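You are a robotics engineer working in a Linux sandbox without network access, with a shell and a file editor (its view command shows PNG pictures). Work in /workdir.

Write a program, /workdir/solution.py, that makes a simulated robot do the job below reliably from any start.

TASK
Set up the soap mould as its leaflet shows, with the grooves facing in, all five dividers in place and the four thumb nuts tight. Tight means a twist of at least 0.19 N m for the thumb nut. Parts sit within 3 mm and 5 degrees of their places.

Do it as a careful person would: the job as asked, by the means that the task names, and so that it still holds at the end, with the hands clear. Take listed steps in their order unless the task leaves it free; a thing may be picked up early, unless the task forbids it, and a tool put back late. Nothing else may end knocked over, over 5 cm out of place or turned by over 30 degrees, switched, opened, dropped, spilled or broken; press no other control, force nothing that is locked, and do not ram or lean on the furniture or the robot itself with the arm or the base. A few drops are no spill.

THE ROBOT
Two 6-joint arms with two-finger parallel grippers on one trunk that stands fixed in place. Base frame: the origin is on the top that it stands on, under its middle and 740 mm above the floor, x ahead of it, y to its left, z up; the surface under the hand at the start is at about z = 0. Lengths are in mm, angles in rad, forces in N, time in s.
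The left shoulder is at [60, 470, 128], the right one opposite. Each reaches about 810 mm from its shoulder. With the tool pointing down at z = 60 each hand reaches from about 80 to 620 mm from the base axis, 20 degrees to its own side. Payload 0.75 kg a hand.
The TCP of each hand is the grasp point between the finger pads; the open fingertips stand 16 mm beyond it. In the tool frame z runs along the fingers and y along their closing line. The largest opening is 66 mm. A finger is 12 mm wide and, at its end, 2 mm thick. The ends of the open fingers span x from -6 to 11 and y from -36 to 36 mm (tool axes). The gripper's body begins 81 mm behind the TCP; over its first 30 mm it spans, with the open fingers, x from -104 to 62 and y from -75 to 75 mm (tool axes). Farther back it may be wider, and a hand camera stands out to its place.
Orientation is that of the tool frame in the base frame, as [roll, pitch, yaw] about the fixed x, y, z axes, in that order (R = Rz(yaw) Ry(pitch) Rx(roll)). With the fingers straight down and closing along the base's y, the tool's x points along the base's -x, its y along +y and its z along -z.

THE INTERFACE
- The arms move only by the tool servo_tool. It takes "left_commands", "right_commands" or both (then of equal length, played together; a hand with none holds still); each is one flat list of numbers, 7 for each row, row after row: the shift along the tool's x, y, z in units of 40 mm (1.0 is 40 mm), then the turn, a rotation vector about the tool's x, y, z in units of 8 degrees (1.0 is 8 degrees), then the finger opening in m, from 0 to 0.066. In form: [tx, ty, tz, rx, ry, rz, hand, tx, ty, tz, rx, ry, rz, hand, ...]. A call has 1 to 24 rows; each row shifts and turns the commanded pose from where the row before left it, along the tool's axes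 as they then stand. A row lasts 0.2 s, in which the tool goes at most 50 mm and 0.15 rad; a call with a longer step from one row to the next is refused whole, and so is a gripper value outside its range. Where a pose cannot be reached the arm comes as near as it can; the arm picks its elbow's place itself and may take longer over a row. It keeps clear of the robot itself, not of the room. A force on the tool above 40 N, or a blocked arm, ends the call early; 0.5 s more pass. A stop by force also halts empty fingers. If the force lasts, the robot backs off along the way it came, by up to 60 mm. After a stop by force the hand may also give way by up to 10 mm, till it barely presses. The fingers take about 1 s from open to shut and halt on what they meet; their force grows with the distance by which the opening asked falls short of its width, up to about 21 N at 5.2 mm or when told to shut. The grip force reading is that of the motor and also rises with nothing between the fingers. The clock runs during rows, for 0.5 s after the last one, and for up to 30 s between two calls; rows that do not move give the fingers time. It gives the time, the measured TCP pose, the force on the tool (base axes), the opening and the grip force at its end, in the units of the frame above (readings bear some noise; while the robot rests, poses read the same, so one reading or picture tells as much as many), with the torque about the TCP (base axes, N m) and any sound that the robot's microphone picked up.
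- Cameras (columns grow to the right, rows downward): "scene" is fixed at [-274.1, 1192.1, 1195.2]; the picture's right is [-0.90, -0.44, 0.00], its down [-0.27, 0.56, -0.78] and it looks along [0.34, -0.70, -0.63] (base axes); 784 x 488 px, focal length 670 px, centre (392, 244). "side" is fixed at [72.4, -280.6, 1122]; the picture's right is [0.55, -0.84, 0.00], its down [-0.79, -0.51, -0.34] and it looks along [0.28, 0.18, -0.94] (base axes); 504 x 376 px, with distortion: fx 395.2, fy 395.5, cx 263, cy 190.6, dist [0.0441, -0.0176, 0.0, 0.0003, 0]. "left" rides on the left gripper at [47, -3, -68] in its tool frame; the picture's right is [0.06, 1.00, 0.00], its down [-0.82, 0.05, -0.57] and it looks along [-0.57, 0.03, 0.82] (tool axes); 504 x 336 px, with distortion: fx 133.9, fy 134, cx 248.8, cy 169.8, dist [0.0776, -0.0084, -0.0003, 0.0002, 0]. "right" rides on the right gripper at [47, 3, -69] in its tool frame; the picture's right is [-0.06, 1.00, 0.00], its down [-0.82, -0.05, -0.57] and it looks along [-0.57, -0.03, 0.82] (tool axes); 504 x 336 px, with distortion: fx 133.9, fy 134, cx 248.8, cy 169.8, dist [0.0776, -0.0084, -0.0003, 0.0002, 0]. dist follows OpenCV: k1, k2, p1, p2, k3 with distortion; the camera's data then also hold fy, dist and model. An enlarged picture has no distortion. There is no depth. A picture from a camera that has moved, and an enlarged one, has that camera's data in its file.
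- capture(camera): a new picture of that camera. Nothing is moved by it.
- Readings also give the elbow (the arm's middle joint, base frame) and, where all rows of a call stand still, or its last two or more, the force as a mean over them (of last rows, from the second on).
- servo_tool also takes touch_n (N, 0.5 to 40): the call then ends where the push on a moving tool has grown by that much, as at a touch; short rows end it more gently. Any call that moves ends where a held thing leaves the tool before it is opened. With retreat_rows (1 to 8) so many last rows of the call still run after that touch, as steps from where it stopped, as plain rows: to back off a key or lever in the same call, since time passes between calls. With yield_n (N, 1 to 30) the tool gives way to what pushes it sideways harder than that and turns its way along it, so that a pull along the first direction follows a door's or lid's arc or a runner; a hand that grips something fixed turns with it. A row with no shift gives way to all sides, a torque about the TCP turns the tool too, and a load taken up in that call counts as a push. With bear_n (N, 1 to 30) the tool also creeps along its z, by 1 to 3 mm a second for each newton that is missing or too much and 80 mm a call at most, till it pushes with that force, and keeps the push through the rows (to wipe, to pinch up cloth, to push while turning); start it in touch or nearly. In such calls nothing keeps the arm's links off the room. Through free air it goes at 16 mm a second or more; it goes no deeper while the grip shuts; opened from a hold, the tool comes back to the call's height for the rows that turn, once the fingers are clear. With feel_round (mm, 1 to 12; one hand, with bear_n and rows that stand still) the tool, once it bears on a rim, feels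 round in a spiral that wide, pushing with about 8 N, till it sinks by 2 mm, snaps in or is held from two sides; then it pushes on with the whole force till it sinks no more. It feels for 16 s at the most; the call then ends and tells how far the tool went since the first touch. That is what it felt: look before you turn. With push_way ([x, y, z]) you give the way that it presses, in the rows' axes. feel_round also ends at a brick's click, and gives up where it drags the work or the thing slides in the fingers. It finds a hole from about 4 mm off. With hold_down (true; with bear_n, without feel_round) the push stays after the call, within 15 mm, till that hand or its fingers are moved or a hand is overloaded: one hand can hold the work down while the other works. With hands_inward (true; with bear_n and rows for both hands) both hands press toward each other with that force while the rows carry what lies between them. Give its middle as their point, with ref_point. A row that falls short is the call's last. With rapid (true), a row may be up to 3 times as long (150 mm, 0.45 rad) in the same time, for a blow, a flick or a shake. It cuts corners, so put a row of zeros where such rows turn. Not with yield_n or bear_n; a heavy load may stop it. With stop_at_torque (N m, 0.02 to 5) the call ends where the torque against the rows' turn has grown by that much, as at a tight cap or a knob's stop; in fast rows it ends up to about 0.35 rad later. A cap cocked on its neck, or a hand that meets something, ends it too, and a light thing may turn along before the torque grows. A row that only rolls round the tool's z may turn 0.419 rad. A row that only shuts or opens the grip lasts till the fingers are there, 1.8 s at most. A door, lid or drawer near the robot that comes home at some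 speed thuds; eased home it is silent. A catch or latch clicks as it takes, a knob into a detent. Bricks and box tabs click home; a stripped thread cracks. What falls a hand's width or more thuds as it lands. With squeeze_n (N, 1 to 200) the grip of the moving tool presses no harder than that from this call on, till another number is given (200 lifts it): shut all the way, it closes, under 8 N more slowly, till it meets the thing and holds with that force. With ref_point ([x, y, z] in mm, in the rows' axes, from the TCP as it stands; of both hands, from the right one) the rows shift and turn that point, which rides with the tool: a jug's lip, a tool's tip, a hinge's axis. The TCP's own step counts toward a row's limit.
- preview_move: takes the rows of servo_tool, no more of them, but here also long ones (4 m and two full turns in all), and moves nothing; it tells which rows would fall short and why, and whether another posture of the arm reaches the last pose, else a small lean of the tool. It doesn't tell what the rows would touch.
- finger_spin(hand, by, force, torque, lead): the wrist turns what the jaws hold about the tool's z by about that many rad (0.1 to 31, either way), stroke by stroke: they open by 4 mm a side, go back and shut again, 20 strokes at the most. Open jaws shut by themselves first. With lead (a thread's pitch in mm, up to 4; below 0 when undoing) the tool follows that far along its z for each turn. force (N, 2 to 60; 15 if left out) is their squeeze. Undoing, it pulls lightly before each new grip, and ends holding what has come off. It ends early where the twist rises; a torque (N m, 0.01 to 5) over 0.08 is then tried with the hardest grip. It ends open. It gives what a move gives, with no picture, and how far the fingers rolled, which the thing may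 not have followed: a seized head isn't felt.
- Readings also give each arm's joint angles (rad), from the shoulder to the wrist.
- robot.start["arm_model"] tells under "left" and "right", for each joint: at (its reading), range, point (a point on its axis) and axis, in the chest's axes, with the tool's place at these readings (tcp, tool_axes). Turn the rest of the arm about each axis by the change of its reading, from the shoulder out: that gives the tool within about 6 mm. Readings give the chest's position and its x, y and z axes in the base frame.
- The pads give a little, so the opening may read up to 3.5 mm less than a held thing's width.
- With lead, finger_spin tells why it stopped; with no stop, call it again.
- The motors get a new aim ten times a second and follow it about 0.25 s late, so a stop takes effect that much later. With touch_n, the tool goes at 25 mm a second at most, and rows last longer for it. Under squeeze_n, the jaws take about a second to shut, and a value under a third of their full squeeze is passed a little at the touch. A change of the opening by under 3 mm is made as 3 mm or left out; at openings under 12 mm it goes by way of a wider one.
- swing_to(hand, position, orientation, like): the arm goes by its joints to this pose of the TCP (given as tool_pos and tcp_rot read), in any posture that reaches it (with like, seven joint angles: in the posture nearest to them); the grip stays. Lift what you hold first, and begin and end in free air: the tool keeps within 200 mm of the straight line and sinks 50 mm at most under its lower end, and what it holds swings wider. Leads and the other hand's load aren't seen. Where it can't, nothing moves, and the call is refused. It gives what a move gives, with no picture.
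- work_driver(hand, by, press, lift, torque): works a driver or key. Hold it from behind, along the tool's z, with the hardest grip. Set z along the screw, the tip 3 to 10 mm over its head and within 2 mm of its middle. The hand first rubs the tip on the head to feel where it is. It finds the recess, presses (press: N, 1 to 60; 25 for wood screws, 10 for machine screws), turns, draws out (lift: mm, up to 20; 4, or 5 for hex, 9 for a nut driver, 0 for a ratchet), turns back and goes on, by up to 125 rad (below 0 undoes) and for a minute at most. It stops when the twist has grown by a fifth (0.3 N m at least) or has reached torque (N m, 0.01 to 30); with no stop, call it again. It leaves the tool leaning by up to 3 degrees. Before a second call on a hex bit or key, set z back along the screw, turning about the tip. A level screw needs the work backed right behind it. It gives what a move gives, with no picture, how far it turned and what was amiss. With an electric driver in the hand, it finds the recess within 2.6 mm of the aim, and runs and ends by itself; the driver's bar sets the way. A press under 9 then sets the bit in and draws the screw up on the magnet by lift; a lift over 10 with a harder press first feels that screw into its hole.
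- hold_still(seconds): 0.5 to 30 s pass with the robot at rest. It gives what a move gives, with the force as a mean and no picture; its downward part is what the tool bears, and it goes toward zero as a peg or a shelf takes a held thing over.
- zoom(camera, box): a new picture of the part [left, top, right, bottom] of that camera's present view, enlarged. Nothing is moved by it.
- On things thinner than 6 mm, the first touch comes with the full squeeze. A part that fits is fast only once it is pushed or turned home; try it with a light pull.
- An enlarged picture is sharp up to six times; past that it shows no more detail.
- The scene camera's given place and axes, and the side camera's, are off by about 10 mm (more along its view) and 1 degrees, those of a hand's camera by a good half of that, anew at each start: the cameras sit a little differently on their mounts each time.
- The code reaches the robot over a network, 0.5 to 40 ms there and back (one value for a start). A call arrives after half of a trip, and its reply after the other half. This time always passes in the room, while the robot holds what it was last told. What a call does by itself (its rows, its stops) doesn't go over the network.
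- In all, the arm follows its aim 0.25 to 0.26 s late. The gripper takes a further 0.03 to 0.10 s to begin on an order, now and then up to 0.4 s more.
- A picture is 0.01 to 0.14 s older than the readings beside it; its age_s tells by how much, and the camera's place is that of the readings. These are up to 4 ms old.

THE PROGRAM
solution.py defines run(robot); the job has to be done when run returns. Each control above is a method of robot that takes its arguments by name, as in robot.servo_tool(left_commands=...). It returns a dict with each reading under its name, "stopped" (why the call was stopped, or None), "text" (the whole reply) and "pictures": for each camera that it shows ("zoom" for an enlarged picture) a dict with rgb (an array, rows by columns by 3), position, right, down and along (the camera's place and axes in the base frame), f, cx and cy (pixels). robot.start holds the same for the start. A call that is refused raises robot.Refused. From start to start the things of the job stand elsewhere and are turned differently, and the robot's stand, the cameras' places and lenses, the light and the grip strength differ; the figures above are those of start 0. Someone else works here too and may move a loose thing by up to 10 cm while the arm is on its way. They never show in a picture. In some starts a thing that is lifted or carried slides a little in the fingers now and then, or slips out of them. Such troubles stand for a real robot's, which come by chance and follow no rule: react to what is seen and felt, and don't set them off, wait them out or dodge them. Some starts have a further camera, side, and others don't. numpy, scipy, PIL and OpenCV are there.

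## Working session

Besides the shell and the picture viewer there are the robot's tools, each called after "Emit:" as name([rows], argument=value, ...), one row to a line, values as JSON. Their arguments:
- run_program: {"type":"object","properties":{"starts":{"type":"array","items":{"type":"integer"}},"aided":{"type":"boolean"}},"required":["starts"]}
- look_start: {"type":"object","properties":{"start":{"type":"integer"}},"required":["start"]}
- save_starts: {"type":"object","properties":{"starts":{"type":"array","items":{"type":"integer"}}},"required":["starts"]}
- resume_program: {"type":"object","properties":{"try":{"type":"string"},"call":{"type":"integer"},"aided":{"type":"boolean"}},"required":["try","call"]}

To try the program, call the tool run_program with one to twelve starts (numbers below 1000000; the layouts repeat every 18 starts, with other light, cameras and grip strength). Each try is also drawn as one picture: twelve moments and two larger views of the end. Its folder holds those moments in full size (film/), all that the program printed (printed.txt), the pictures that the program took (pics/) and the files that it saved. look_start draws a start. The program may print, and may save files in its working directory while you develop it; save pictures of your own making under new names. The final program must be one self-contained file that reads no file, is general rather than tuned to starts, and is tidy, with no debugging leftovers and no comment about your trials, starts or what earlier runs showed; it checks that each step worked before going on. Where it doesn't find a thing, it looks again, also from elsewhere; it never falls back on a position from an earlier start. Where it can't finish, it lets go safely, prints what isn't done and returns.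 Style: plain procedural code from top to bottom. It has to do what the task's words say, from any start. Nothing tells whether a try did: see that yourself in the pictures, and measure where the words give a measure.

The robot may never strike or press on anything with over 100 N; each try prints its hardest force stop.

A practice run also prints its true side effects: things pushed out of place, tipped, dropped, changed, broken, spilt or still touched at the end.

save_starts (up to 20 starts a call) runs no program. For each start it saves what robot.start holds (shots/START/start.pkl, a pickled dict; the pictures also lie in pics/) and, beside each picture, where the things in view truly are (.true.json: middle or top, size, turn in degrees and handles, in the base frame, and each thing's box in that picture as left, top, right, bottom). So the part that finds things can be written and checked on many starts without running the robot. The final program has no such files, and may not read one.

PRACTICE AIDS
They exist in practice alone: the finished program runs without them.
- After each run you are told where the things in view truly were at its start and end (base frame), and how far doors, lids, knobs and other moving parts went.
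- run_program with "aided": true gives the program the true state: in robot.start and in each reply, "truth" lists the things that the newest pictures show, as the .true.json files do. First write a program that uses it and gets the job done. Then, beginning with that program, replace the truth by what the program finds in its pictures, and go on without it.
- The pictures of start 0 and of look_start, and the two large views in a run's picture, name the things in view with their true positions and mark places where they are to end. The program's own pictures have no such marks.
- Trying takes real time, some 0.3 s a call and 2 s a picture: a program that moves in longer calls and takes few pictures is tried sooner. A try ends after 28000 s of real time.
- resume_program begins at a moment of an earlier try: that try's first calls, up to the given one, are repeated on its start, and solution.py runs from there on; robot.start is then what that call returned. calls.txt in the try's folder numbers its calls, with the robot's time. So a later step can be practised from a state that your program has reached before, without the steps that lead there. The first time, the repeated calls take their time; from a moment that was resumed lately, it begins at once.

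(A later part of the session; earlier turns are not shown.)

Emit:
run_program(starts=[18,19,20,21,22,23,24,25,26], aided=true)

```text
start 18: the program ran to its end; ended at 2329 s after 2003 calls; force stops 2, the hardest at 44 N; side effects: none; picture: runs/021_start18/film.png
truly, at the start (base frame, mm): long mould wall middle [460.0, -105.0, 30.0], turned -90.0 degrees; short mould wall middle [226.0, -274.0, 35.0], turned -174.0 degrees; long divider middle [460.0, -405.0, 26.0], turned -90.0 degrees; clamp bar middle [441.0, 156.0, 16.0], turned -88.0 degrees; long mould wall middle [518.0, -105.0, 30.0], turned 90.0 degrees; short mould wall middle [236.0, -576.0, 8.0], turned -175.0 degrees; long divider middle [518.0, -405.0, 26.0], turned -90.0 degrees; clamp bar middle [379.0, 307.0, 16.0], turned 89.0 degrees; short divider middle [310.0, -395.0, 26.0], turned 0.0 degrees; short divider middle [310.0, -447.0, 26.0], turned 0.0 degrees; short divider middle [310.0, -499.0, 26.0], turned 0.0 degrees; mould lid middle [260.0, 225.0, 32.0], turned 88.0 degrees; thumb nut middle [519.0, 295.0, 18.0], turned 31.0 degrees; thumb nut middle [308.0, 71.0, 18.0], turned -155.0 degrees; thumb nut middle [233.0, 78.0, 18.0], turned -133.0 degrees; thumb nut middle [518.0, 54.0, 18.0], turned 85.0 degrees
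truly, at the end (base frame, mm): long mould wall middle [377.0, -110.0, 47.0], turned 89.0 degrees; short mould wall middle [299.0, -223.0, 52.0], turned -1.0 degrees; long divider middle [279.0, -107.0, 43.0], turned 88.0 degrees; clamp bar middle [227.0, -107.0, 83.0], turned -91.0 degrees; long mould wall middle [226.0, -107.0, 47.0], turned -91.0 degrees; short mould wall middle [305.0, 6.0, 52.0], turned 178.0 degrees; long divider middle [325.0, -109.0, 43.0], turned 88.0 degrees; clamp bar middle [376.0, -111.0, 83.0], turned -92.0 degrees; short divider middle [302.0, -108.0, 43.0], turned -1.0 degrees; short divider middle [304.0, -54.0, 43.0], turned -1.0 degrees; mould lid middle [302.0, -109.0, 83.0], turned 89.0 degrees; thumb nut middle [373.0, -224.0, 97.0], turned 133.0 degrees; thumb nut middle [379.0, 4.0, 97.0], turned -170.0 degrees; thumb nut middle [229.0, 8.0, 97.0], turned -136.0 degrees; thumb nut middle [223.0, -220.0, 97.0], turned 63.0 degrees; towel holder middle [265.0, 685.0, 33.0], turned -180.0 degrees

start 19: the program ran to its end; ended at 2210 s after 1966 calls; force stops 0; side effects: none; picture: runs/021_start19/film.png
truly, at the start (base frame, mm): long mould wall middle [460.0, -5.0, 30.0], turned -90.0 degrees; short mould wall middle [303.0, -183.0, 35.0], turned -180.0 degrees; long divider middle [460.0, -305.0, 26.0], turned -90.0 degrees; clamp bar middle [425.0, 290.0, 16.0], turned -90.0 degrees; long mould wall middle [518.0, -5.0, 30.0], turned 90.0 degrees; short mould wall middle [303.0, -233.0, 35.0], turned 0.0 degrees; long divider middle [518.0, -305.0, 26.0], turned -90.0 degrees; clamp bar middle [475.0, 290.0, 16.0], turned -90.0 degrees; short divider middle [310.0, -295.0, 26.0], turned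 0.0 degrees; short divider middle [310.0, -347.0, 26.0], turned 0.0 degrees; short divider middle [310.0, -399.0, 26.0], turned 0.0 degrees; mould lid middle [218.0, 261.0, 32.0], turned 81.0 degrees; thumb nut middle [379.0, 396.0, 18.0], turned -141.0 degrees; thumb nut middle [575.0, 368.0, 11.0], turned -16.0 degrees; thumb nut middle [520.0, 323.0, 18.0], turned 71.0 degrees; thumb nut middle [518.0, 188.0, 18.0], turned -109.0 degrees
truly, at the end (base frame, mm): long mould wall middle [227.0, -2.0, 47.0], turned -90.0 degrees; short mould wall middle [302.0, 112.0, 52.0], turned -180.0 degrees; long divider middle [326.0, -1.0, 43.0], turned -90.0 degrees; clamp bar middle [378.0, -3.0, 83.0], turned -90.0 degrees; long mould wall middle [378.0, -1.0, 47.0], turned 90.0 degrees; short mould wall middle [303.0, -117.0, 52.0], turned 1.0 degrees; long divider middle [280.0, -2.0, 43.0], turned -90.0 degrees; clamp bar middle [228.0, -2.0, 83.0], turned 90.0 degrees; short divider middle [303.0, -56.0, 43.0], turned 1.0 degrees; short divider middle [303.0, 53.0, 43.0], turned 0.0 degrees; short divider middle [303.0, -2.0, 43.0], turned -180.0 degrees; mould lid middle [303.0, -1.0, 83.0], turned 90.0 degrees; thumb nut middle [377.0, 112.0, 97.0], turned -71.0 degrees; thumb nut middle [229.0, -117.0, 97.0], turned 93.0 degrees; thumb nut middle [379.0, -116.0, 97.0], turned 149.0 degrees; thumb nut middle [227.0, 111.0, 97.0], turned -28.0 degrees

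start 20: the program ran to its end; ended at 2193 s after 1855 calls; force stops 0; side effects: none; picture: runs/021_start20/film.png
truly, at the start (base frame, mm): long mould wall middle [460.0, -5.0, 30.0], turned -90.0 degrees; short mould wall middle [303.0, -183.0, 35.0], turned 180.0 degrees; long divider middle [460.0, -305.0, 26.0], turned -90.0 degrees; clamp bar middle [395.0, 409.0, 16.0], turned 91.0 degrees; long mould wall middle [508.0, -34.0, 30.0], turned -91.0 degrees; short mould wall middle [241.0, -237.0, 35.0], turned -166.0 degrees; long divider middle [518.0, -305.0, 26.0], turned -90.0 degrees; clamp bar middle [475.0, 290.0, 16.0], turned -90.0 degrees; short divider middle [310.0, -295.0, 26.0], turned 0.0 degrees; short divider middle [310.0, -347.0, 26.0], turned 0.0 degrees; short divider middle [310.0, -399.0, 26.0], turned 0.0 degrees; mould lid middle [212.0, 275.0, 32.0], turned -66.0 degrees; thumb nut middle [522.0, 313.0, 18.0], turned 75.0 degrees; thumb nut middle [576.0, 390.0, 10.0], turned 161.0 degrees; thumb nut middle [579.0, 261.0, 13.0], turned -91.0 degrees; thumb nut middle [544.0, 151.0, 18.0], turned 138.0 degrees
truly, at the end (base frame, mm): long mould wall middle [233.0, -3.0, 47.0], turned -90.0 degrees; short mould wall middle [307.0, 113.0, 52.0], turned -180.0 degrees; long divider middle [285.0, -2.0, 43.0], turned -90.0 degrees; clamp bar middle [383.0, -2.0, 83.0], turned -90.0 degrees; long mould wall middle [383.0, 0.0, 47.0], turned 90.0 degrees; short mould wall middle [308.0, -116.0, 52.0], turned 0.0 degrees; long divider middle [331.0, -1.0, 43.0], turned -90.0 degrees; clamp bar middle [233.0, -2.0, 83.0], turned 90.0 degrees; short divider middle [308.0, -56.0, 43.0], turned 1.0 degrees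; short divider middle [308.0, -2.0, 43.0], turned 1.0 degrees; short divider middle [308.0, 53.0, 43.0], turned -179.0 degrees; mould lid middle [308.0, -2.0, 83.0], turned 90.0 degrees; thumb nut middle [382.0, 113.0, 97.0], turned 132.0 degrees; thumb nut middle [383.0, -115.0, 97.0], turned -105.0 degrees; thumb nut middle [233.0, -116.0, 97.0], turned 97.0 degrees; thumb nut middle [232.0, 112.0, 97.0], turned -149.0 degrees

start 21: the program ran to its end; ended at 1912 s after 1714 calls; force stops 0; side effects: none; picture: runs/021_start21/film.png
truly, at the start (base frame, mm): long mould wall middle [460.0, -5.0, 30.0], turned -90.0 degrees; short mould wall middle [319.0, -183.0, 35.0], turned 176.0 degrees; long divider middle [460.0, -305.0, 26.0], turned -90.0 degrees; clamp bar middle [248.0, 194.0, 16.0], turned -159.0 degrees; long mould wall middle [518.0, -5.0, 30.0], turned 90.0 degrees; short mould wall middle [345.0, -479.0, 13.0], turned -7.0 degrees; long divider middle [518.0, -305.0, 26.0], turned -90.0 degrees; clamp bar middle [461.0, 293.0, 16.0], turned -90.0 degrees; short divider middle [310.0, -295.0, 26.0], turned 0.0 degrees; short divider middle [310.0, -347.0, 26.0], turned 0.0 degrees; short divider middle [310.0, -399.0, 26.0], turned 0.0 degrees; mould lid middle [288.0, 367.0, 32.0], turned -180.0 degrees; thumb nut middle [530.0, 380.0, 18.0], turned -90.0 degrees; thumb nut middle [550.0, 318.0, 18.0], turned 127.0 degrees; thumb nut middle [562.0, 445.0, 10.0], turned 163.0 degrees; thumb nut middle [545.0, 202.0, 18.0], turned -176.0 degrees
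truly, at the end (base frame, mm): long mould wall middle [236.0, -19.0, 47.0], turned -89.0 degrees; short mould wall middle [314.0, -133.0, 52.0], turned 1.0 degrees; long divider middle [336.0, -18.0, 43.0], turned -89.0 degrees; clamp bar middle [452.0, -107.0, 21.0], turned 92.0 degrees; long mould wall middle [388.0, -17.0, 47.0], turned 91.0 degrees; short mould wall middle [311.0, 96.0, 52.0], turned -179.0 degrees; long divider middle [290.0, -18.0, 43.0], turned -89.0 degrees; clamp bar middle [426.0, -116.0, 18.0], turned 91.0 degrees; short divider middle [313.0, -73.0, 43.0], turned 1.0 degrees; short divider middle [312.0, -19.0, 43.0], turned 1.0 degrees; short divider middle [313.0, 36.0, 43.0], turned 1.0 degrees; mould lid middle [312.0, -17.0, 83.0], turned -89.0 degrees; thumb nut middle [531.0, 382.0, 18.0], turned -90.0 degrees; thumb nut middle [551.0, 320.0, 18.0], turned 127.0 degrees; thumb nut middle [562.0, 446.0, 10.0], turned 162.0 degrees; thumb nut middle [546.0, 204.0, 18.0], turned -176.0 degrees

start 22: the program ran to its end; ended at 1930 s after 1641 calls; force stops 0; side effects: none; picture: runs/021_start22/film.png
truly, at the start (base frame, mm): long mould wall middle [460.0, -105.0, 30.0], turned -90.0 degrees; short mould wall middle [240.0, -271.0, 35.0], turned 0.0 degrees; long divider middle [460.0, -405.0, 26.0], turned -90.0 degrees; clamp bar middle [425.0, 190.0, 16.0], turned -90.0 degrees; long mould wall middle [518.0, -105.0, 30.0], turned 90.0 degrees; short mould wall middle [220.0, -318.0, 35.0], turned -1.0 degrees; long divider middle [518.0, -405.0, 26.0], turned -90.0 degrees; clamp bar middle [475.0, 190.0, 16.0], turned -90.0 degrees; short divider middle [310.0, -395.0, 26.0], turned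 0.0 degrees; short divider middle [310.0, -447.0, 26.0], turned 0.0 degrees; short divider middle [310.0, -499.0, 26.0], turned 0.0 degrees; mould lid middle [227.0, 219.0, 32.0], turned 155.0 degrees; thumb nut middle [439.0, 345.0, 10.0], turned 26.0 degrees; thumb nut middle [544.0, 272.0, 18.0], turned 11.0 degrees; thumb nut middle [583.0, 179.0, 8.0], turned 46.0 degrees; thumb nut middle [525.0, 59.0, 18.0], turned 125.0 degrees
truly, at the end (base frame, mm): long mould wall middle [229.0, -105.0, 47.0], turned -89.0 degrees; short mould wall middle [302.0, 11.0, 52.0], turned -179.0 degrees; long divider middle [280.0, -104.0, 43.0], turned -89.0 degrees; clamp bar middle [230.0, -105.0, 83.0], turned -89.0 degrees; long mould wall middle [380.0, -103.0, 47.0], turned 91.0 degrees; short mould wall middle [306.0, -218.0, 52.0], turned 1.0 degrees; long divider middle [326.0, -103.0, 43.0], turned -89.0 degrees; clamp bar middle [379.0, -104.0, 83.0], turned -89.0 degrees; short divider middle [304.0, -158.0, 43.0], turned 1.0 degrees; short divider middle [304.0, -104.0, 43.0], turned 1.0 degrees; short divider middle [303.0, -49.0, 43.0], turned -179.0 degrees; mould lid middle [305.0, -105.0, 83.0], turned -89.0 degrees; thumb nut middle [378.0, 11.0, 97.0], turned -45.0 degrees; thumb nut middle [228.0, 9.0, 97.0], turned 140.0 degrees; thumb nut middle [380.0, -217.0, 97.0], turned -100.0 degrees; thumb nut middle [230.0, -219.0, 97.0], turned -125.0 degrees

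start 23: the program ran to its end; ended at 1892 s after 1591 calls; force stops 0; side effects: none; picture: runs/021_start23/film.png
truly, at the start (base frame, mm): long mould wall middle [460.0, -105.0, 30.0], turned -90.0 degrees; short mould wall middle [303.0, -283.0, 35.0], turned -180.0 degrees; long divider middle [460.0, -405.0, 26.0], turned -90.0 degrees; clamp bar middle [425.0, 190.0, 16.0], turned -90.0 degrees; long mould wall middle [518.0, -105.0, 30.0], turned 90.0 degrees; short mould wall middle [303.0, -333.0, 35.0], turned 0.0 degrees; long divider middle [518.0, -405.0, 26.0], turned -90.0 degrees; clamp bar middle [475.0, 190.0, 16.0], turned -90.0 degrees; short divider middle [310.0, -395.0, 26.0], turned 0.0 degrees; short divider middle [310.0, -447.0, 26.0], turned 0.0 degrees; short divider middle [310.0, -499.0, 26.0], turned 0.0 degrees; mould lid middle [253.0, 274.0, 32.0], turned 123.0 degrees; thumb nut middle [577.0, 296.0, 11.0], turned 111.0 degrees; thumb nut middle [555.0, 243.0, 18.0], turned -73.0 degrees; thumb nut middle [380.0, 93.0, 18.0], turned 170.0 degrees; thumb nut middle [542.0, 63.0, 18.0], turned 159.0 degrees
truly, at the end (base frame, mm): long mould wall middle [232.0, -100.0, 47.0], turned -90.0 degrees; short mould wall middle [307.0, 14.0, 52.0], turned 180.0 degrees; long divider middle [283.0, -100.0, 43.0], turned -90.0 degrees; clamp bar middle [232.0, -101.0, 83.0], turned -90.0 degrees; long mould wall middle [383.0, -101.0, 47.0], turned 90.0 degrees; short mould wall middle [306.0, -215.0, 52.0], turned 0.0 degrees; long divider middle [329.0, -100.0, 43.0], turned -90.0 degrees; clamp bar middle [382.0, -102.0, 83.0], turned -90.0 degrees; short divider middle [307.0, -155.0, 43.0],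 turned 0.0 degrees; short divider middle [306.0, -101.0, 43.0], turned 0.0 degrees; short divider middle [307.0, -46.0, 43.0], turned 0.0 degrees; mould lid middle [307.0, -101.0, 83.0], turned 90.0 degrees; thumb nut middle [232.0, -214.0, 97.0], turned -153.0 degrees; thumb nut middle [383.0, 13.0, 97.0], turned 126.0 degrees; thumb nut middle [233.0, 14.0, 97.0], turned -167.0 degrees; thumb nut middle [382.0, -215.0, 97.0], turned -113.0 degrees

start 24: the program ran to its end; ended at 2060 s after 1640 calls; force stops 0; side effects: none; picture: runs/021_start24/film.png
truly, at the start (base frame, mm): long mould wall middle [460.0, -5.0, 30.0], turned -90.0 degrees; short mould wall middle [303.0, -183.0, 35.0], turned -180.0 degrees; long divider middle [460.0, -305.0, 26.0], turned -90.0 degrees; clamp bar middle [425.0, 290.0, 16.0], turned -90.0 degrees; long mould wall middle [518.0, -5.0, 30.0], turned 90.0 degrees; short mould wall middle [303.0, -233.0, 35.0], turned 0.0 degrees; long divider middle [518.0, -305.0, 26.0], turned -90.0 degrees; clamp bar middle [475.0, 290.0, 16.0], turned -90.0 degrees; short divider middle [310.0, -295.0, 26.0], turned 0.0 degrees; short divider middle [310.0, -347.0, 26.0], turned 0.0 degrees; short divider middle [310.0, -399.0, 26.0], turned 0.0 degrees; mould lid middle [218.0, 284.0, 32.0], turned 59.0 degrees; thumb nut middle [552.0, 444.0, 12.0], turned 38.0 degrees; thumb nut middle [532.0, 387.0, 18.0], turned 136.0 degrees; thumb nut middle [546.0, 282.0, 18.0], turned 20.0 degrees; thumb nut middle [546.0, 176.0, 18.0], turned -150.0 degrees
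truly, at the end (base frame, mm): long mould wall middle [233.0, -5.0, 47.0], turned -89.0 degrees; short mould wall middle [307.0, 112.0, 52.0], turned -179.0 degrees; long divider middle [287.0, -4.0, 43.0], turned -89.0 degrees; clamp bar middle [385.0, -3.0, 83.0], turned -89.0 degrees; long mould wall middle [384.0, -2.0, 47.0], turned 91.0 degrees; short mould wall middle [311.0, -118.0, 52.0], turned 1.0 degrees; long divider middle [333.0, -3.0, 43.0], turned -89.0 degrees; clamp bar middle [234.0, -3.0, 83.0], turned 91.0 degrees; short divider middle [310.0, -57.0, 43.0], turned 1.0 degrees; short divider middle [309.0, 50.0, 43.0], turned 1.0 degrees; short divider middle [310.0, -3.0, 43.0], turned -179.0 degrees; mould lid middle [308.0, -2.0, 83.0], turned 91.0 degrees; thumb nut middle [236.0, -118.0, 97.0], turned -43.0 degrees; thumb nut middle [383.0, 112.0, 97.0], turned -156.0 degrees; thumb nut middle [233.0, 110.0, 97.0], turned 99.0 degrees; thumb nut middle [386.0, -116.0, 97.0], turned -14.0 degrees

start 25: the program ran to its end; ended at 1947 s after 1602 calls; force stops 0; side effects: none; picture: runs/021_start25/film.png
truly, at the start (base frame, mm): long mould wall middle [460.0, -55.0, 30.0], turned -90.0 degrees; short mould wall middle [303.0, -233.0, 35.0], turned -180.0 degrees; long divider middle [460.0, -355.0, 26.0], turned -90.0 degrees; clamp bar middle [425.0, 240.0, 16.0], turned -90.0 degrees; long mould wall middle [536.0, -43.0, 30.0], turned 88.0 degrees; short mould wall middle [303.0, -283.0, 35.0], turned 0.0 degrees; long divider middle [518.0, -355.0, 26.0], turned -90.0 degrees; clamp bar middle [475.0, 240.0, 16.0], turned -90.0 degrees; short divider middle [310.0, -345.0, 26.0], turned 0.0 degrees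; short divider middle [310.0, -397.0, 26.0], turned 0.0 degrees; short divider middle [310.0, -449.0, 26.0], turned 0.0 degrees; mould lid middle [262.0, 303.0, 32.0], turned -114.0 degrees; thumb nut middle [513.0, 292.0, 18.0], turned 27.0 degrees; thumb nut middle [302.0, 138.0, 18.0], turned 157.0 degrees; thumb nut middle [557.0, 201.0, 18.0], turned 100.0 degrees; thumb nut middle [530.0, 150.0, 18.0], turned -90.0 degrees
truly, at the end (base frame, mm): long mould wall middle [228.0, -53.0, 47.0], turned -91.0 degrees; short mould wall middle [306.0, 60.0, 52.0], turned 179.0 degrees; long divider middle [281.0, -55.0, 43.0], turned -91.0 degrees; clamp bar middle [378.0, -56.0, 83.0], turned -91.0 degrees; long mould wall middle [379.0, -56.0, 47.0], turned 89.0 degrees; short mould wall middle [301.0, -169.0, 52.0], turned -1.0 degrees; long divider middle [327.0, -55.0, 43.0], turned -91.0 degrees; clamp bar middle [228.0, -54.0, 83.0], turned -91.0 degrees; short divider middle [305.0, 0.0, 43.0], turned -1.0 degrees; short divider middle [304.0, -54.0, 43.0], turned -1.0 degrees; short divider middle [302.0, -109.0, 43.0], turned -1.0 degrees; mould lid middle [304.0, -53.0, 83.0], turned 89.0 degrees; thumb nut middle [230.0, 61.0, 97.0], turned 126.0 degrees; thumb nut middle [380.0, 59.0, 97.0], turned -1.0 degrees; thumb nut middle [376.0, -169.0, 97.0], turned -90.0 degrees; thumb nut middle [226.0, -167.0, 97.0], turned 33.0 degrees

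start 26: the program ran to its end; ended at 3093 s after 2735 calls; force stops 0; side effects: none; picture: runs/021_start26/film.png
truly, at the start (base frame, mm): long mould wall middle [460.0, -5.0, 30.0], turned -90.0 degrees; short mould wall middle [303.0, -183.0, 35.0], turned 180.0 degrees; long divider middle [460.0, -305.0, 26.0], turned -90.0 degrees; clamp bar middle [425.0, 290.0, 16.0], turned -90.0 degrees; long mould wall middle [496.0, -15.0, 30.0], turned 89.0 degrees; short mould wall middle [342.0, -255.0, 35.0], turned 2.0 degrees; long divider middle [518.0, -305.0, 26.0], turned -90.0 degrees; clamp bar middle [475.0, 290.0, 16.0], turned -90.0 degrees; short divider middle [310.0, -295.0, 26.0], turned 0.0 degrees; short divider middle [310.0, -347.0, 26.0], turned 0.0 degrees; short divider middle [310.0, -399.0, 26.0], turned 0.0 degrees; mould lid middle [259.0, 317.0, 32.0], turned -131.0 degrees; thumb nut middle [564.0, 459.0, 8.0], turned -106.0 degrees; thumb nut middle [563.0, 316.0, 18.0], turned 3.0 degrees; thumb nut middle [530.0, 260.0, 18.0], turned -90.0 degrees; thumb nut middle [538.0, 114.0, 18.0], turned -176.0 degrees
truly, at the end (base frame, mm): long mould wall middle [229.0, -3.0, 47.0], turned -90.0 degrees; short mould wall middle [303.0, 113.0, 52.0], turned -180.0 degrees; long divider middle [281.0, -2.0, 43.0], turned -89.0 degrees; clamp bar middle [380.0, -2.0, 83.0], turned -90.0 degrees; long mould wall middle [380.0, -2.0, 47.0], turned 91.0 degrees; short mould wall middle [306.0, -117.0, 52.0], turned 0.0 degrees; long divider middle [327.0, -2.0, 43.0], turned 91.0 degrees; clamp bar middle [230.0, -2.0, 83.0], turned 90.0 degrees; short divider middle [305.0, -56.0, 43.0], turned 0.0 degrees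; short divider middle [305.0, -2.0, 43.0], turned 0.0 degrees; short divider middle [304.0, 52.0, 43.0], turned -180.0 degrees; mould lid middle [306.0, -1.0, 83.0], turned -90.0 degrees; thumb nut middle [379.0, 113.0, 97.0], turned 24.0 degrees; thumb nut middle [381.0, -115.0, 97.0], turned 71.0 degrees; thumb nut middle [229.0, 112.0, 97.0], turned 50.0 degrees; thumb nut middle [231.0, -116.0, 97.0], turned -83.0 degrees
```

```bash
cd /workdir && cp -r src old/src_021 && cat > sm.sh <<'E'
#!/bin/bash
# sm.sh RUN : events of each start
for d in /workdir/runs/$1_start*; do echo "=== ${d##*/} $(ls $d/pics | grep -c side | sed 's/^0$/noside/;s/^[0-9]*$//') $(grep END $d/log.txt) grip $(grep -m1 closed $d/log.txt | awk '{print $3}')"; grep -E "LOST|CHANGED|STOPPED|gone|COMPARE|missing \['|Not done|Twists|refused" $d/log.txt | grep -v "torque grew" | cut -c1-170; done
E
chmod +x sm.sh; ./sm.sh 021
```

```text
=== 021_start18  END call 2003 t 2329.1 real 4889 cpu 313 grip 32.9
   LOST long divider
  COMPARE long divider 0.35 truth [-22.   2.  43.] y90 t0 est-truth [ 0.6 -6.5 -1.3] y90.0 t1.2
   STOPPED stopped in row 4 (right hand): the force on the tool passed its limit at 43 N (the readings are from after the stop); the commanded pose is now the measured on
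   LOST long divider
  gone long divider [-21.38  -4.55  41.69] 0.1657842391820621
  COMPARE long divider 0.24 truth [-22.   2.  75.] y-90 t0 est-truth [-4.8  8.6  0.2] y90.1 t18.9
  missing ['long divider']
   CHANGED 8.577915676272992 0.006642316618653324 truth [-22.   2.  75.] y-90 t0 est-truth [-2.9  5.9 -7.7] y90.1 t19.3
   STOPPED stopped in row 3 (right hand): the force on the tool passed its limit at 44 N (the readings are from after the stop); the commanded pose is now the measured on
   LOST long divider
  COMPARE long divider 0.33 truth [-24.   1.  75.] y-90 t1 est-truth [-3.2  0.5 -3.4] y89.9 t18.2
  COMPARE long divider 0.28 truth [-24.   1.  75.] y-90 t1 est-truth [-7.2 -0.7 10. ] y90.0 t17.7
   CHANGED 13.143433096468144 0.16896110027667963 truth [-24.   1.  75.] y-90 t1 est-truth [-1.3  0.7 -1.7] y90.1 t8.0
   CHANGED 21.974296965442115 0.2076652808872053 truth [-24.   1.  43.] y90 t0 est-truth [-0.5  5.1  7.3] y90.0 t6.3
   CHANGED 10.163187849848423 0.10758187519049221 truth [-24.   1.  43.] y90 t0 est-truth [ 0.2  0.1 -1.5] y90.0 t0.1
Twists of the nuts, N m: 0.37 0.43 0.39 0.38
=== 021_start19  END call 1966 t 2209.7 real 4892 cpu 369 grip 33.0
Twists of the nuts, N m: 0.32 0.38 0.47 0.29
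=== 021_start20  END call 1855 t 2193.3 real 4622 cpu 264 grip 30.9
   LOST nut
  COMPARE nut 0.28 truth [-20. 176.  23.] y-1 t90 est-truth [-1.2 -1.7 -4.2] y-0.7 t91.2
Twists of the nuts, N m: 0.30 0.37 0.35 0.22
=== 021_start21  END call 1714 t 1911.7 real 3526 cpu 320 grip 33.4
   CHANGED 0.6710526987964514 3.140940784456565 truth [147.   0.  30.] y-90 t0 est-truth [ 1.   0.2 -0.2] y90.2 t179.6
   CHANGED 0.6680197322081585 3.1412697655270834 truth [147.   0.  30.] y-90 t0 est-truth [0.5 0.3 0.3] y-89.9 t0.9
   CHANGED 0.3316026576755035 3.135552479549871 truth [147.   0.  30.] y-90 t0 est-truth [0.8 0.5 0.4] y90.1 t178.4
   CHANGED 0.38018387106643775 3.1365709377610678 truth [147.   0.  30.] y-90 t0 est-truth [0.4 0.3 0.5] y-89.9 t0.8
   LOST short wall
   STOPPED stopped in row 9 (left hand): the held thing left the tool; the commanded pose is now the measured one [2.0, 1.9, 0.2] [-25.72 378.08 104.04]
   LOST lid
   STOPPED stopped in row 22 (left hand): the held thing left the tool; the commanded pose is now the measured one [2.1, -0.8, 1.0] [-17.36 219.49 166.75]
   LOST lid
  gone bar [-65.35 199.37  16.62] 0.04528526849105958
  missing ['bar']
   LOST bar
   LOST bar
  gone bar [-77.55 -15.59  82.71] 0.3344134231625478
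  COMPARE bar 0.31 truth [-76. -14.  95.] y90 t0 est-truth [-1.7  0.   4.4] y90.5 t81.7
  COMPARE bar 0.24 truth [-76. -14.  95.] y90 t0 est-truth [-10.8   4.7  31.6] y90.5 t14.1
   CHANGED 34.916727749328466 0.14426946085500636 truth [-76. -14.  95.] y90 t0 est-truth [-2.9 -0.9 -2. ] y90.6 t5.8
   LOST bar
  COMPARE bar 0.31 truth [-76. -14.  95.] y91 t0 est-truth [-1.7  0.   4.4] y90.5 t81.7
  COMPARE bar 0.26 truth [-76. -14.  95.] y91 t0 est-truth [-10.1   5.   29.8] y90.7 t14.1
   CHANGED 33.11686387494921 0.020762504430826934 truth [-76. -14.  95.] y91 t0 est-truth [-2.6 -0.7 -2. ] y90.6 t14.1
   LOST bar
  gone bar [-77.7  -13.98  99.37] 0.018785403756888298
Not done: 2 x bar not in place; 4 x nut not in place
Twists of the nuts, N m:
=== 021_start22  END call 1641 t 1930.3 real 4196 cpu 219 grip 27.7
Twists of the nuts, N m: 0.29 0.33 0.30 0.26
=== 021_start23  END call 1591 t 1892.1 real 4064 cpu 223 grip 32.9
   LOST long divider
Twists of the nuts, N m: 0.24 0.22 0.29 0.41
=== 021_start24  END call 1640 t 2059.7 real 4411 cpu 227 grip 30.7
Twists of the nuts, N m: 0.36 0.27 0.32 0.25
=== 021_start25  END call 1602 t 1947.0 real 4376 cpu 222 grip 24.6
Twists of the nuts, N m: 0.26 0.27 0.33 0.23
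=== 021_start26  END call 2735 t 3093.2 real 5957 cpu 445 grip 22.2
   CHANGED 2.0566242698060586 3.1279862474693867 truth [ 1.  0. 52.] y90 t0 est-truth [ 0.3  0.7 -1.9] y-90.0 t178.5
   LOST short wall
  COMPARE short wall 0.42 truth [ 21. 186.  35.] y5 t180 est-truth [-11.6  -1.5   3.3] y4.7 t175.1
   CHANGED 11.449712003781379 0.07739565704860711 truth [ 21. 186.  35.] y5 t180 est-truth [-0.6 -0.2  0.3] y4.8 t179.4
   LOST long divider
  missing ['long divider']
   LOST long divider
  COMPARE long divider 0.33 truth [-24.   5.  75.] y-89 t0 est-truth [-3.   0.2 -2.7] y91.1 t13.2
  missing ['long divider']
   LOST long divider
  missing ['long divider']
  missing ['long divider']
   LOST long divider
  COMPARE long divider 0.33 truth [-24.   5.  75.] y-89 t0 est-truth [-3.2  0.3 -2.9] y91.2 t13.4
  missing ['long divider']
   LOST long divider
  missing ['long divider']
  COMPARE long divider 0.29 truth [-26.   6.  43.] y-90 t0 est-truth [ 1.7 -8.8 -1.6] y90.2 t2.4
   CHANGED 10.512034797708807 0.03651931293469834 truth [-26.   6.  43.] y-90 t0 est-truth [-2.2 -8.   8.1] y90.1 t0.4
   CHANGED 9.183424225493157 0.01604033323111061 truth [-26.   6.  43.] y-90 t0 est-truth [-0.5 -8.8 -0.9] y90.2 t0.8
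   LOST nut
Twists of the nuts, N m: 0.23 0.29 0.22 0.22
```

```bash
cd /workdir && grep -n "" runs/021_start18/log.txt | sed -n '/PLAN long divider/,/STOPPED/p' | grep -vE "^[0-9]+:      " | cut -c1-230 | head -40; echo; grep -h " left [0-9-]" runs/021_start*/log.txt | awk '{z=$7; sub(/\.\]/,"",z); print}' | grep -E " 4[0-9]\.\] y" | grep -E " 43\.\]" | cut -c1-130
```

```text
232:PLAN long divider [ 147.33 -300.5    26.22] 0.2 r[x-14 l0]>goal(-23,0,43 y90 t0)
235:[56 c362] inspect long divider:0.42/630 mat:0.61/393 base:0.19/201 long wall:0.05/22 right d[ 0.3 -0.8  0.7  0.2 -0.2 -0.1] part d[-0.3 -0.8 -0.   0.1  0.2 -0. ]
237:[57 c365] inspect long divider:0.46/255 mat:0.46/71 base:0.10/15 right d[-0.3 -0.3  0.1  0.  -0.   0. ] part d[-1.   0.3  1.3 -0.   0.5  0. ]
240:   at grip [ 0.3 -0.1  0.3 -0.2  0.2 -0.2] truth [ 147. -300.   26.] y-90 t0 est-truth [ 0.9 -1.8  1.5] y90.0 t1.2
241:   closed 2.9 33.0
243:CHECKPOINT long divider call 370 t 457.9 real 858 cpu 67
244:[58 c375] inspect long divider:0.53/640 mat:0.61/336 base:0.41/21 right d[-0.1 -0.1 -1.  -0.1 -0.1 -0.1] part d[ 1.2 -0.2 -1.8 -0.7 -0.7 -0.1]
245:CARRY long divider 0.1 r[x-16 l1]>goal(-22,-0,43 y-90 t0)
247:[59 c382] inspect long divider:0.52/545 mat:0.44/481 base:0.43/483 right d[ 0.2 -0.6  0.8 -0.5 -0.  -0.1] part d[ 0.3  0.3 -0.1  1.1  0.  -0.1]
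250:[60 c389] inspect long divider:0.43/600 mat:0.43/473 base:0.44/500 right d[ 0.1  0.1  0.3 -0.2 -0.   0. ] part d[-0.2 -0.1  0.2 -0.5  0.1 -0. ]
251:   line up 1.38 -0.44 truth [-22.   0.  96.] y90 t1 est-truth [-0.4  0.6 -0.3] y-89.7 t0.6
255:[61 c397] inspect long divider:0.52/550 mat:0.42/476 base:0.43/504 right d[ 0.2 -0.2  0.4 -0.2 -0.  -0.1] part d[ 0.1  0.1 -0.2  0.5 -0.1 -0. ]
256:   line up 1.35 -0.9 truth [-23.   1.  96.] y90 t0 est-truth [ 0.2  0.1 -0.4] y-89.8 t0.8
260:[62 c405] inspect long divider:0.43/601 mat:0.42/479 base:0.43/502 right d[ 0.3 -0.3  0.3 -0.2  0.1 -0. ] part d[ 0.1 -0.2  0.  -0.5  0.  -0. ]
261:   line up 0.72 -2.61 truth [-23.   0.  95.] y90 t1 est-truth [-0.6 -0.5 -1.1] y-90.0 t0.4
263:[63 c412] inspect long divider:0.52/540 mat:0.44/465 base:0.43/521 right d[-0.   0.1  0.1 -0.   0.  -0.1] part d[-0.2  0.1  0.   0.4 -0.  -0.1]
264:   ledge 50 1.2 [ 1.  -4.9]
267:[64 c421] inspect long divider:0.37/652 mat:0.43/478 base:0.47/584 right d[ 0.8 -0.5  0.8 -0.3 -0.1  0.3] part d[-0.4 -0.6  0.4  0.6 -0.9 -0.1]
268:   left 2.4 1.8 truth [-22.   2.  43.] y90 t0 est-truth [-0.4  0.   0.3] y-90.1 t0.8
270:[65 c427] inspect long divider:0.45/637 mat:0.44/490 base:0.46/582 right d[ 0.3 -0.5  0.5 -0.2 -0.1  0.1] part d[-0.2  0.1 -0.2  0.2  0.2  0. ]
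271:   left 2.4 1.3 truth [-22.   2.  43.] y90 t0 est-truth [-0.3  0.2  0.1] y-90.1 t0.8
272:   LOST long divider
275:[66 c439] hand base:0.35/30 long wall:0.18/19 short wall:0.14/18 mat:0.64/75 left d[ 0.1 -0.  -0.5  0.1  0.  -0.1]
277:[67 c443] hand mat:0.63/87 left d[-0.2 -0.3 -0.1  0.  -0.   0. ]
279:[68 c447] hand base:0.26/35 mat:0.30/62 left d[ 0.5  0.2  0.2  0.1 -0.1 -0. ]
281:[69 c451] hand base:0.35/58 mat:0.40/53 left d[ 0.2 -0.2 -0.3  0.1 -0.1 -0.1]
284:[70 c457] hand base:0.17/14 mat:0.77/105 right d[-0.6 -0.2 -0.3  0.  -0.1 -0. ]
286:[71 c461] hand mat:0.78/93 right d[-0.7  0.2 -0.3 -0.1 -0.1  0. ]
288:[72 c465] hand base:0.25/34 mat:0.53/80 right d[ 0.5 -0.5 -0.3  0.  -0.1  0.1]
290:[73 c469] hand base:0.23/59 mat:0.50/96 right d[-0.  -0.6 -0.7 -0.  -0.1  0.1]
292:  find long divider 0 0 [-21.  -5.  42.] 0.39 0.35 331
293:  COMPARE long divider 0.35 truth [-22.   2.  43.] y90 t0 est-truth [ 0.6 -6.5 -1.3] y90.0 t1.2
294:  missing []
295:CHECKPOINT long divider call 471 t 549.8 real 1024 cpu 79
296:PLAN long divider [ 205.57 -300.65   26.04] 0.2 r[x-14 l0]>goal(-22,-1,43 y90 t0)
298:[74 c478] inspect long divider:0.48/633 mat:0.70/462 base:0.09/128 right d[-0.4 -0.6  0.4  0.  -0.  -0.1] part d[ 0.  -0.4  0.9  0.   0.3 -0.1]
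299:[75 c478] inspect! long divider:0.48/633 mat:0.70/462 base:0.10/128 right d[-0.4 -0.6  0.4  0.  -0.  -0. ] part d[-0.  -0.4  0.9 -0.   0.3 -0.1]
301:[76 c481] inspect long divider:0.44/342 mat:0.63/95 right d[ 0.   0.1 -0.1  0.   0.   0. ] part d[ 0.2 -0.  -0.4  0.5 -0.2  0. ]
304:   at grip [0.9 0.  0.8 0.2 0.2 0. ] truth [ 205. -300.   26.] y-90 t0 est-truth [ 0.9 -0.4  0.6] y89.9 t0.6
305:   closed 2.9 33.3

   left 2.4 1.8 truth [-22.   2.  43.] y90 t0 est-truth [-0.4  0.   0.3] y-90.1 t0.8
   left 2.4 1.3 truth [-22.   2.  43.] y90 t0 est-truth [-0.3  0.2  0.1] y-90.1 t0.8
   left 0.8 -0.8 truth [21.  0. 43.] y90 t0 est-truth [ 0.6 -0.9 -1.1] y-89.9 t0.5
   left 1.5 -0.4 truth [-22.   0.  43.] y90 t0 est-truth [-0.  -0.3 -1.2] y90.2 t0.8
   left 0.8 -0.2 truth [  0. -55.  43.] y0 t0 est-truth [-0.4  0.9 -0.7] y0.1 t0.6
   left 1.6 0.0 truth [ 1.  0. 43.] y0 t0 est-truth [-0.3  1.2 -0.8] y0.3 t0.5
   left 2.1 -0.4 truth [ 1. 54. 43.] y0 t0 est-truth [ 0.1  1.2 -0.8] y-179.6 t0.5
   left 1.3 0.1 truth [-22.   0.  43.] y-90 t0 est-truth [-0.4  0.5 -0.2] y90.2 t1.2
   left 1.0 0.5 truth [24.  1. 43.] y-90 t0 est-truth [-0.4  0.5 -0.1] y89.9 t0.3
   left 1.9 1.3 truth [  0. -54.  43.] y-1 t1 est-truth [0.2 3.3 0.7] y-0.4 t0.5
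   left 1.7 0.9 truth [-1.  0. 43.] y-180 t0 est-truth [2.1 2.6 0.4] y-179.5 t0.2
   left 1.0 -2.1 truth [ 1. 55. 43.] y0 t0 est-truth [-1.   2.5 -2.8] y0.1 t0.3
   left 1.3 -0.0 truth [-24.   1.  43.] y-90 t0 est-truth [ 0.6  0.5 -0.7] y89.9 t1.1
   left 1.3 -0.1 truth [22.  1. 43.] y-90 t0 est-truth [ 0.6  1.6 -0.3] y89.7 t1.1
   left 1.9 0.8 truth [ -1. -53.  43.] y0 t1 est-truth [-0.7  1.6  0.4] y0.0 t0.2
   left 1.6 1.5 truth [-1.  0. 43.] y0 t1 est-truth [-0.1  2.2  0.9] y0.2 t0.6
   left 1.6 0.6 truth [ 1. 55. 43.] y-180 t0 est-truth [ 0.4  1.1 -0.3] y0.5 t0.9
   left 1.9 0.4 truth [-24. -13.  43.] y-89 t0 est-truth [-1.1  0.5 -1.9] y91.2 t1.2
   left 1.1 0.9 truth [ 22. -12.  43.] y-89 t0 est-truth [-1.  -0.5 -0.2] y90.7 t0.7
   left 2.1 1.0 truth [  1. -67.  43.] y0 t0 est-truth [-1.2  1.   0.5] y0.5 t0.3
   left 1.2 1.1 truth [ -1. -14.  43.] y0 t1 est-truth [-2.   1.5  0.7] y0.2 t0.2
   left 0.7 1.1 truth [ 0. 41. 43.] y1 t0 est-truth [-2.3  1.4  0.3] y0.6 t0.4
   left 0.7 0.5 truth [-23.  -1.  43.] y-90 t0 est-truth [-0.4 -0.1 -0.1] y89.9 t0.7
   left 1.1 0.9 truth [24. -1. 43.] y-90 t0 est-truth [-0.5  0.3  0.2] y90.0 t0.9
   left 1.6 0.3 truth [  0. -53.  43.] y0 t1 est-truth [-0.7  0.5 -0. ] y-0.1 t0.0
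   left 1.3 1.4 truth [-1.  1. 43.] y0 t1 est-truth [-0.1  0.1  0.8] y0.1 t0.3
   left 0.6 -1.1 truth [-2. 55. 43.] y180 t0 est-truth [ 0.7  0.2 -1.6] y179.9 t0.5
   left 1.3 0.2 truth [-24.   0.  43.] y-90 t0 est-truth [ 0.5  0.6 -0.2] y89.6 t0.7
   left 1.2 0.3 truth [23.  0. 43.] y-90 t0 est-truth [ 0.1  1.  -0.3] y90.1 t0.6
   left 1.4 0.7 truth [  1. -54.  43.] y0 t1 est-truth [-0.5  1.5  0.2] y0.1 t0.2
   left 0.7 0.8 truth [-1.  0. 43.] y0 t0 est-truth [-0.3  1.5  0.2] y0.2 t0.6
   left 1.3 0.4 truth [-1. 55. 43.] y0 t1 est-truth [-0.2  1.7 -0.1] y179.9 t0.7
   left 1.2 0.2 truth [-25.   2.  43.] y-89 t0 est-truth [-0.1  1.1 -0.3] y90.5 t0.5
   left 1.6 -0.1 truth [22.  2. 43.] y-89 t0 est-truth [-0.2  1.2 -0.6] y90.3 t1.2
   left 0.9 0.4 truth [ -1. -53.  43.] y0 t1 est-truth [-0.5  2.4 -0.1] y0.1 t0.2
   left 0.5 0.4 truth [-1.  1. 43.] y-179 t0 est-truth [-0.6  3.   0. ] y-179.4 t0.5
   left 0.6 0.5 truth [-1. 54. 43.] y1 t0 est-truth [-1.5  3.7  0.2] y0.8 t0.3
   left 0.6 -0.2 truth [-24.   0.  43.] y-90 t0 est-truth [ 0.6  0.2 -1.1] y90.1 t0.4
   left 1.2 -0.1 truth [24.  0. 43.] y-90 t0 est-truth [-0.2  0.5 -0.5] y90.0 t0.7
   left 1.7 1.6 truth [  0. -53.  43.] y0 t1 est-truth [-0.2  0.7  0.7] y-179.8 t0.5
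   left 1.2 0.4 truth [ 0.  0. 43.] y0 t0 est-truth [-0.1  0.7 -0. ] y-0.3 t0.8
   left 1.6 0.6 truth [ 2. 54. 43.] y0 t0 est-truth [-1.   0.2 -0.2] y0.0 t0.7
   left 2.5 -0.0 truth [-24.   2.  43.] y-89 t0 est-truth [ 0.  -0.1 -0.5] y90.9 t0.8
   left 2.5 0.2 truth [-24.   2.  43.] y-89 t0 est-truth [-0.  -0.  -0.5] y90.9 t0.8
   left 0.6 0.4 truth [19.  4. 43.] y91 t0 est-truth [0.4 1.4 0.1] y90.6 t0.8
   left 3.2 -1.2 truth [-26.   5.  43.] y-89 t0 est-truth [ 0.4 -0.9 -1.6] y90.8 t0.5
   left 1.8 -0.8 truth [-26.   5.  43.] y-89 t0 est-truth [ 0.3  0.  -1.8] y90.7 t0.8
   left 1.2 0.7 truth [ -4. -49.  43.] y0 t0 est-truth [-0.2  0.3 -0.3] y0.6 t1.0
   left 2.2 0.4 truth [-2.  5. 43.] y0 t1 est-truth [ 0.1  0.9 -0.4] y-0.1 t0.6
   left 0.6 -0.6 truth [-4. 59. 43.] y-180 t0 est-truth [-0.5  0.6 -1.1] y179.9 t0.5
```

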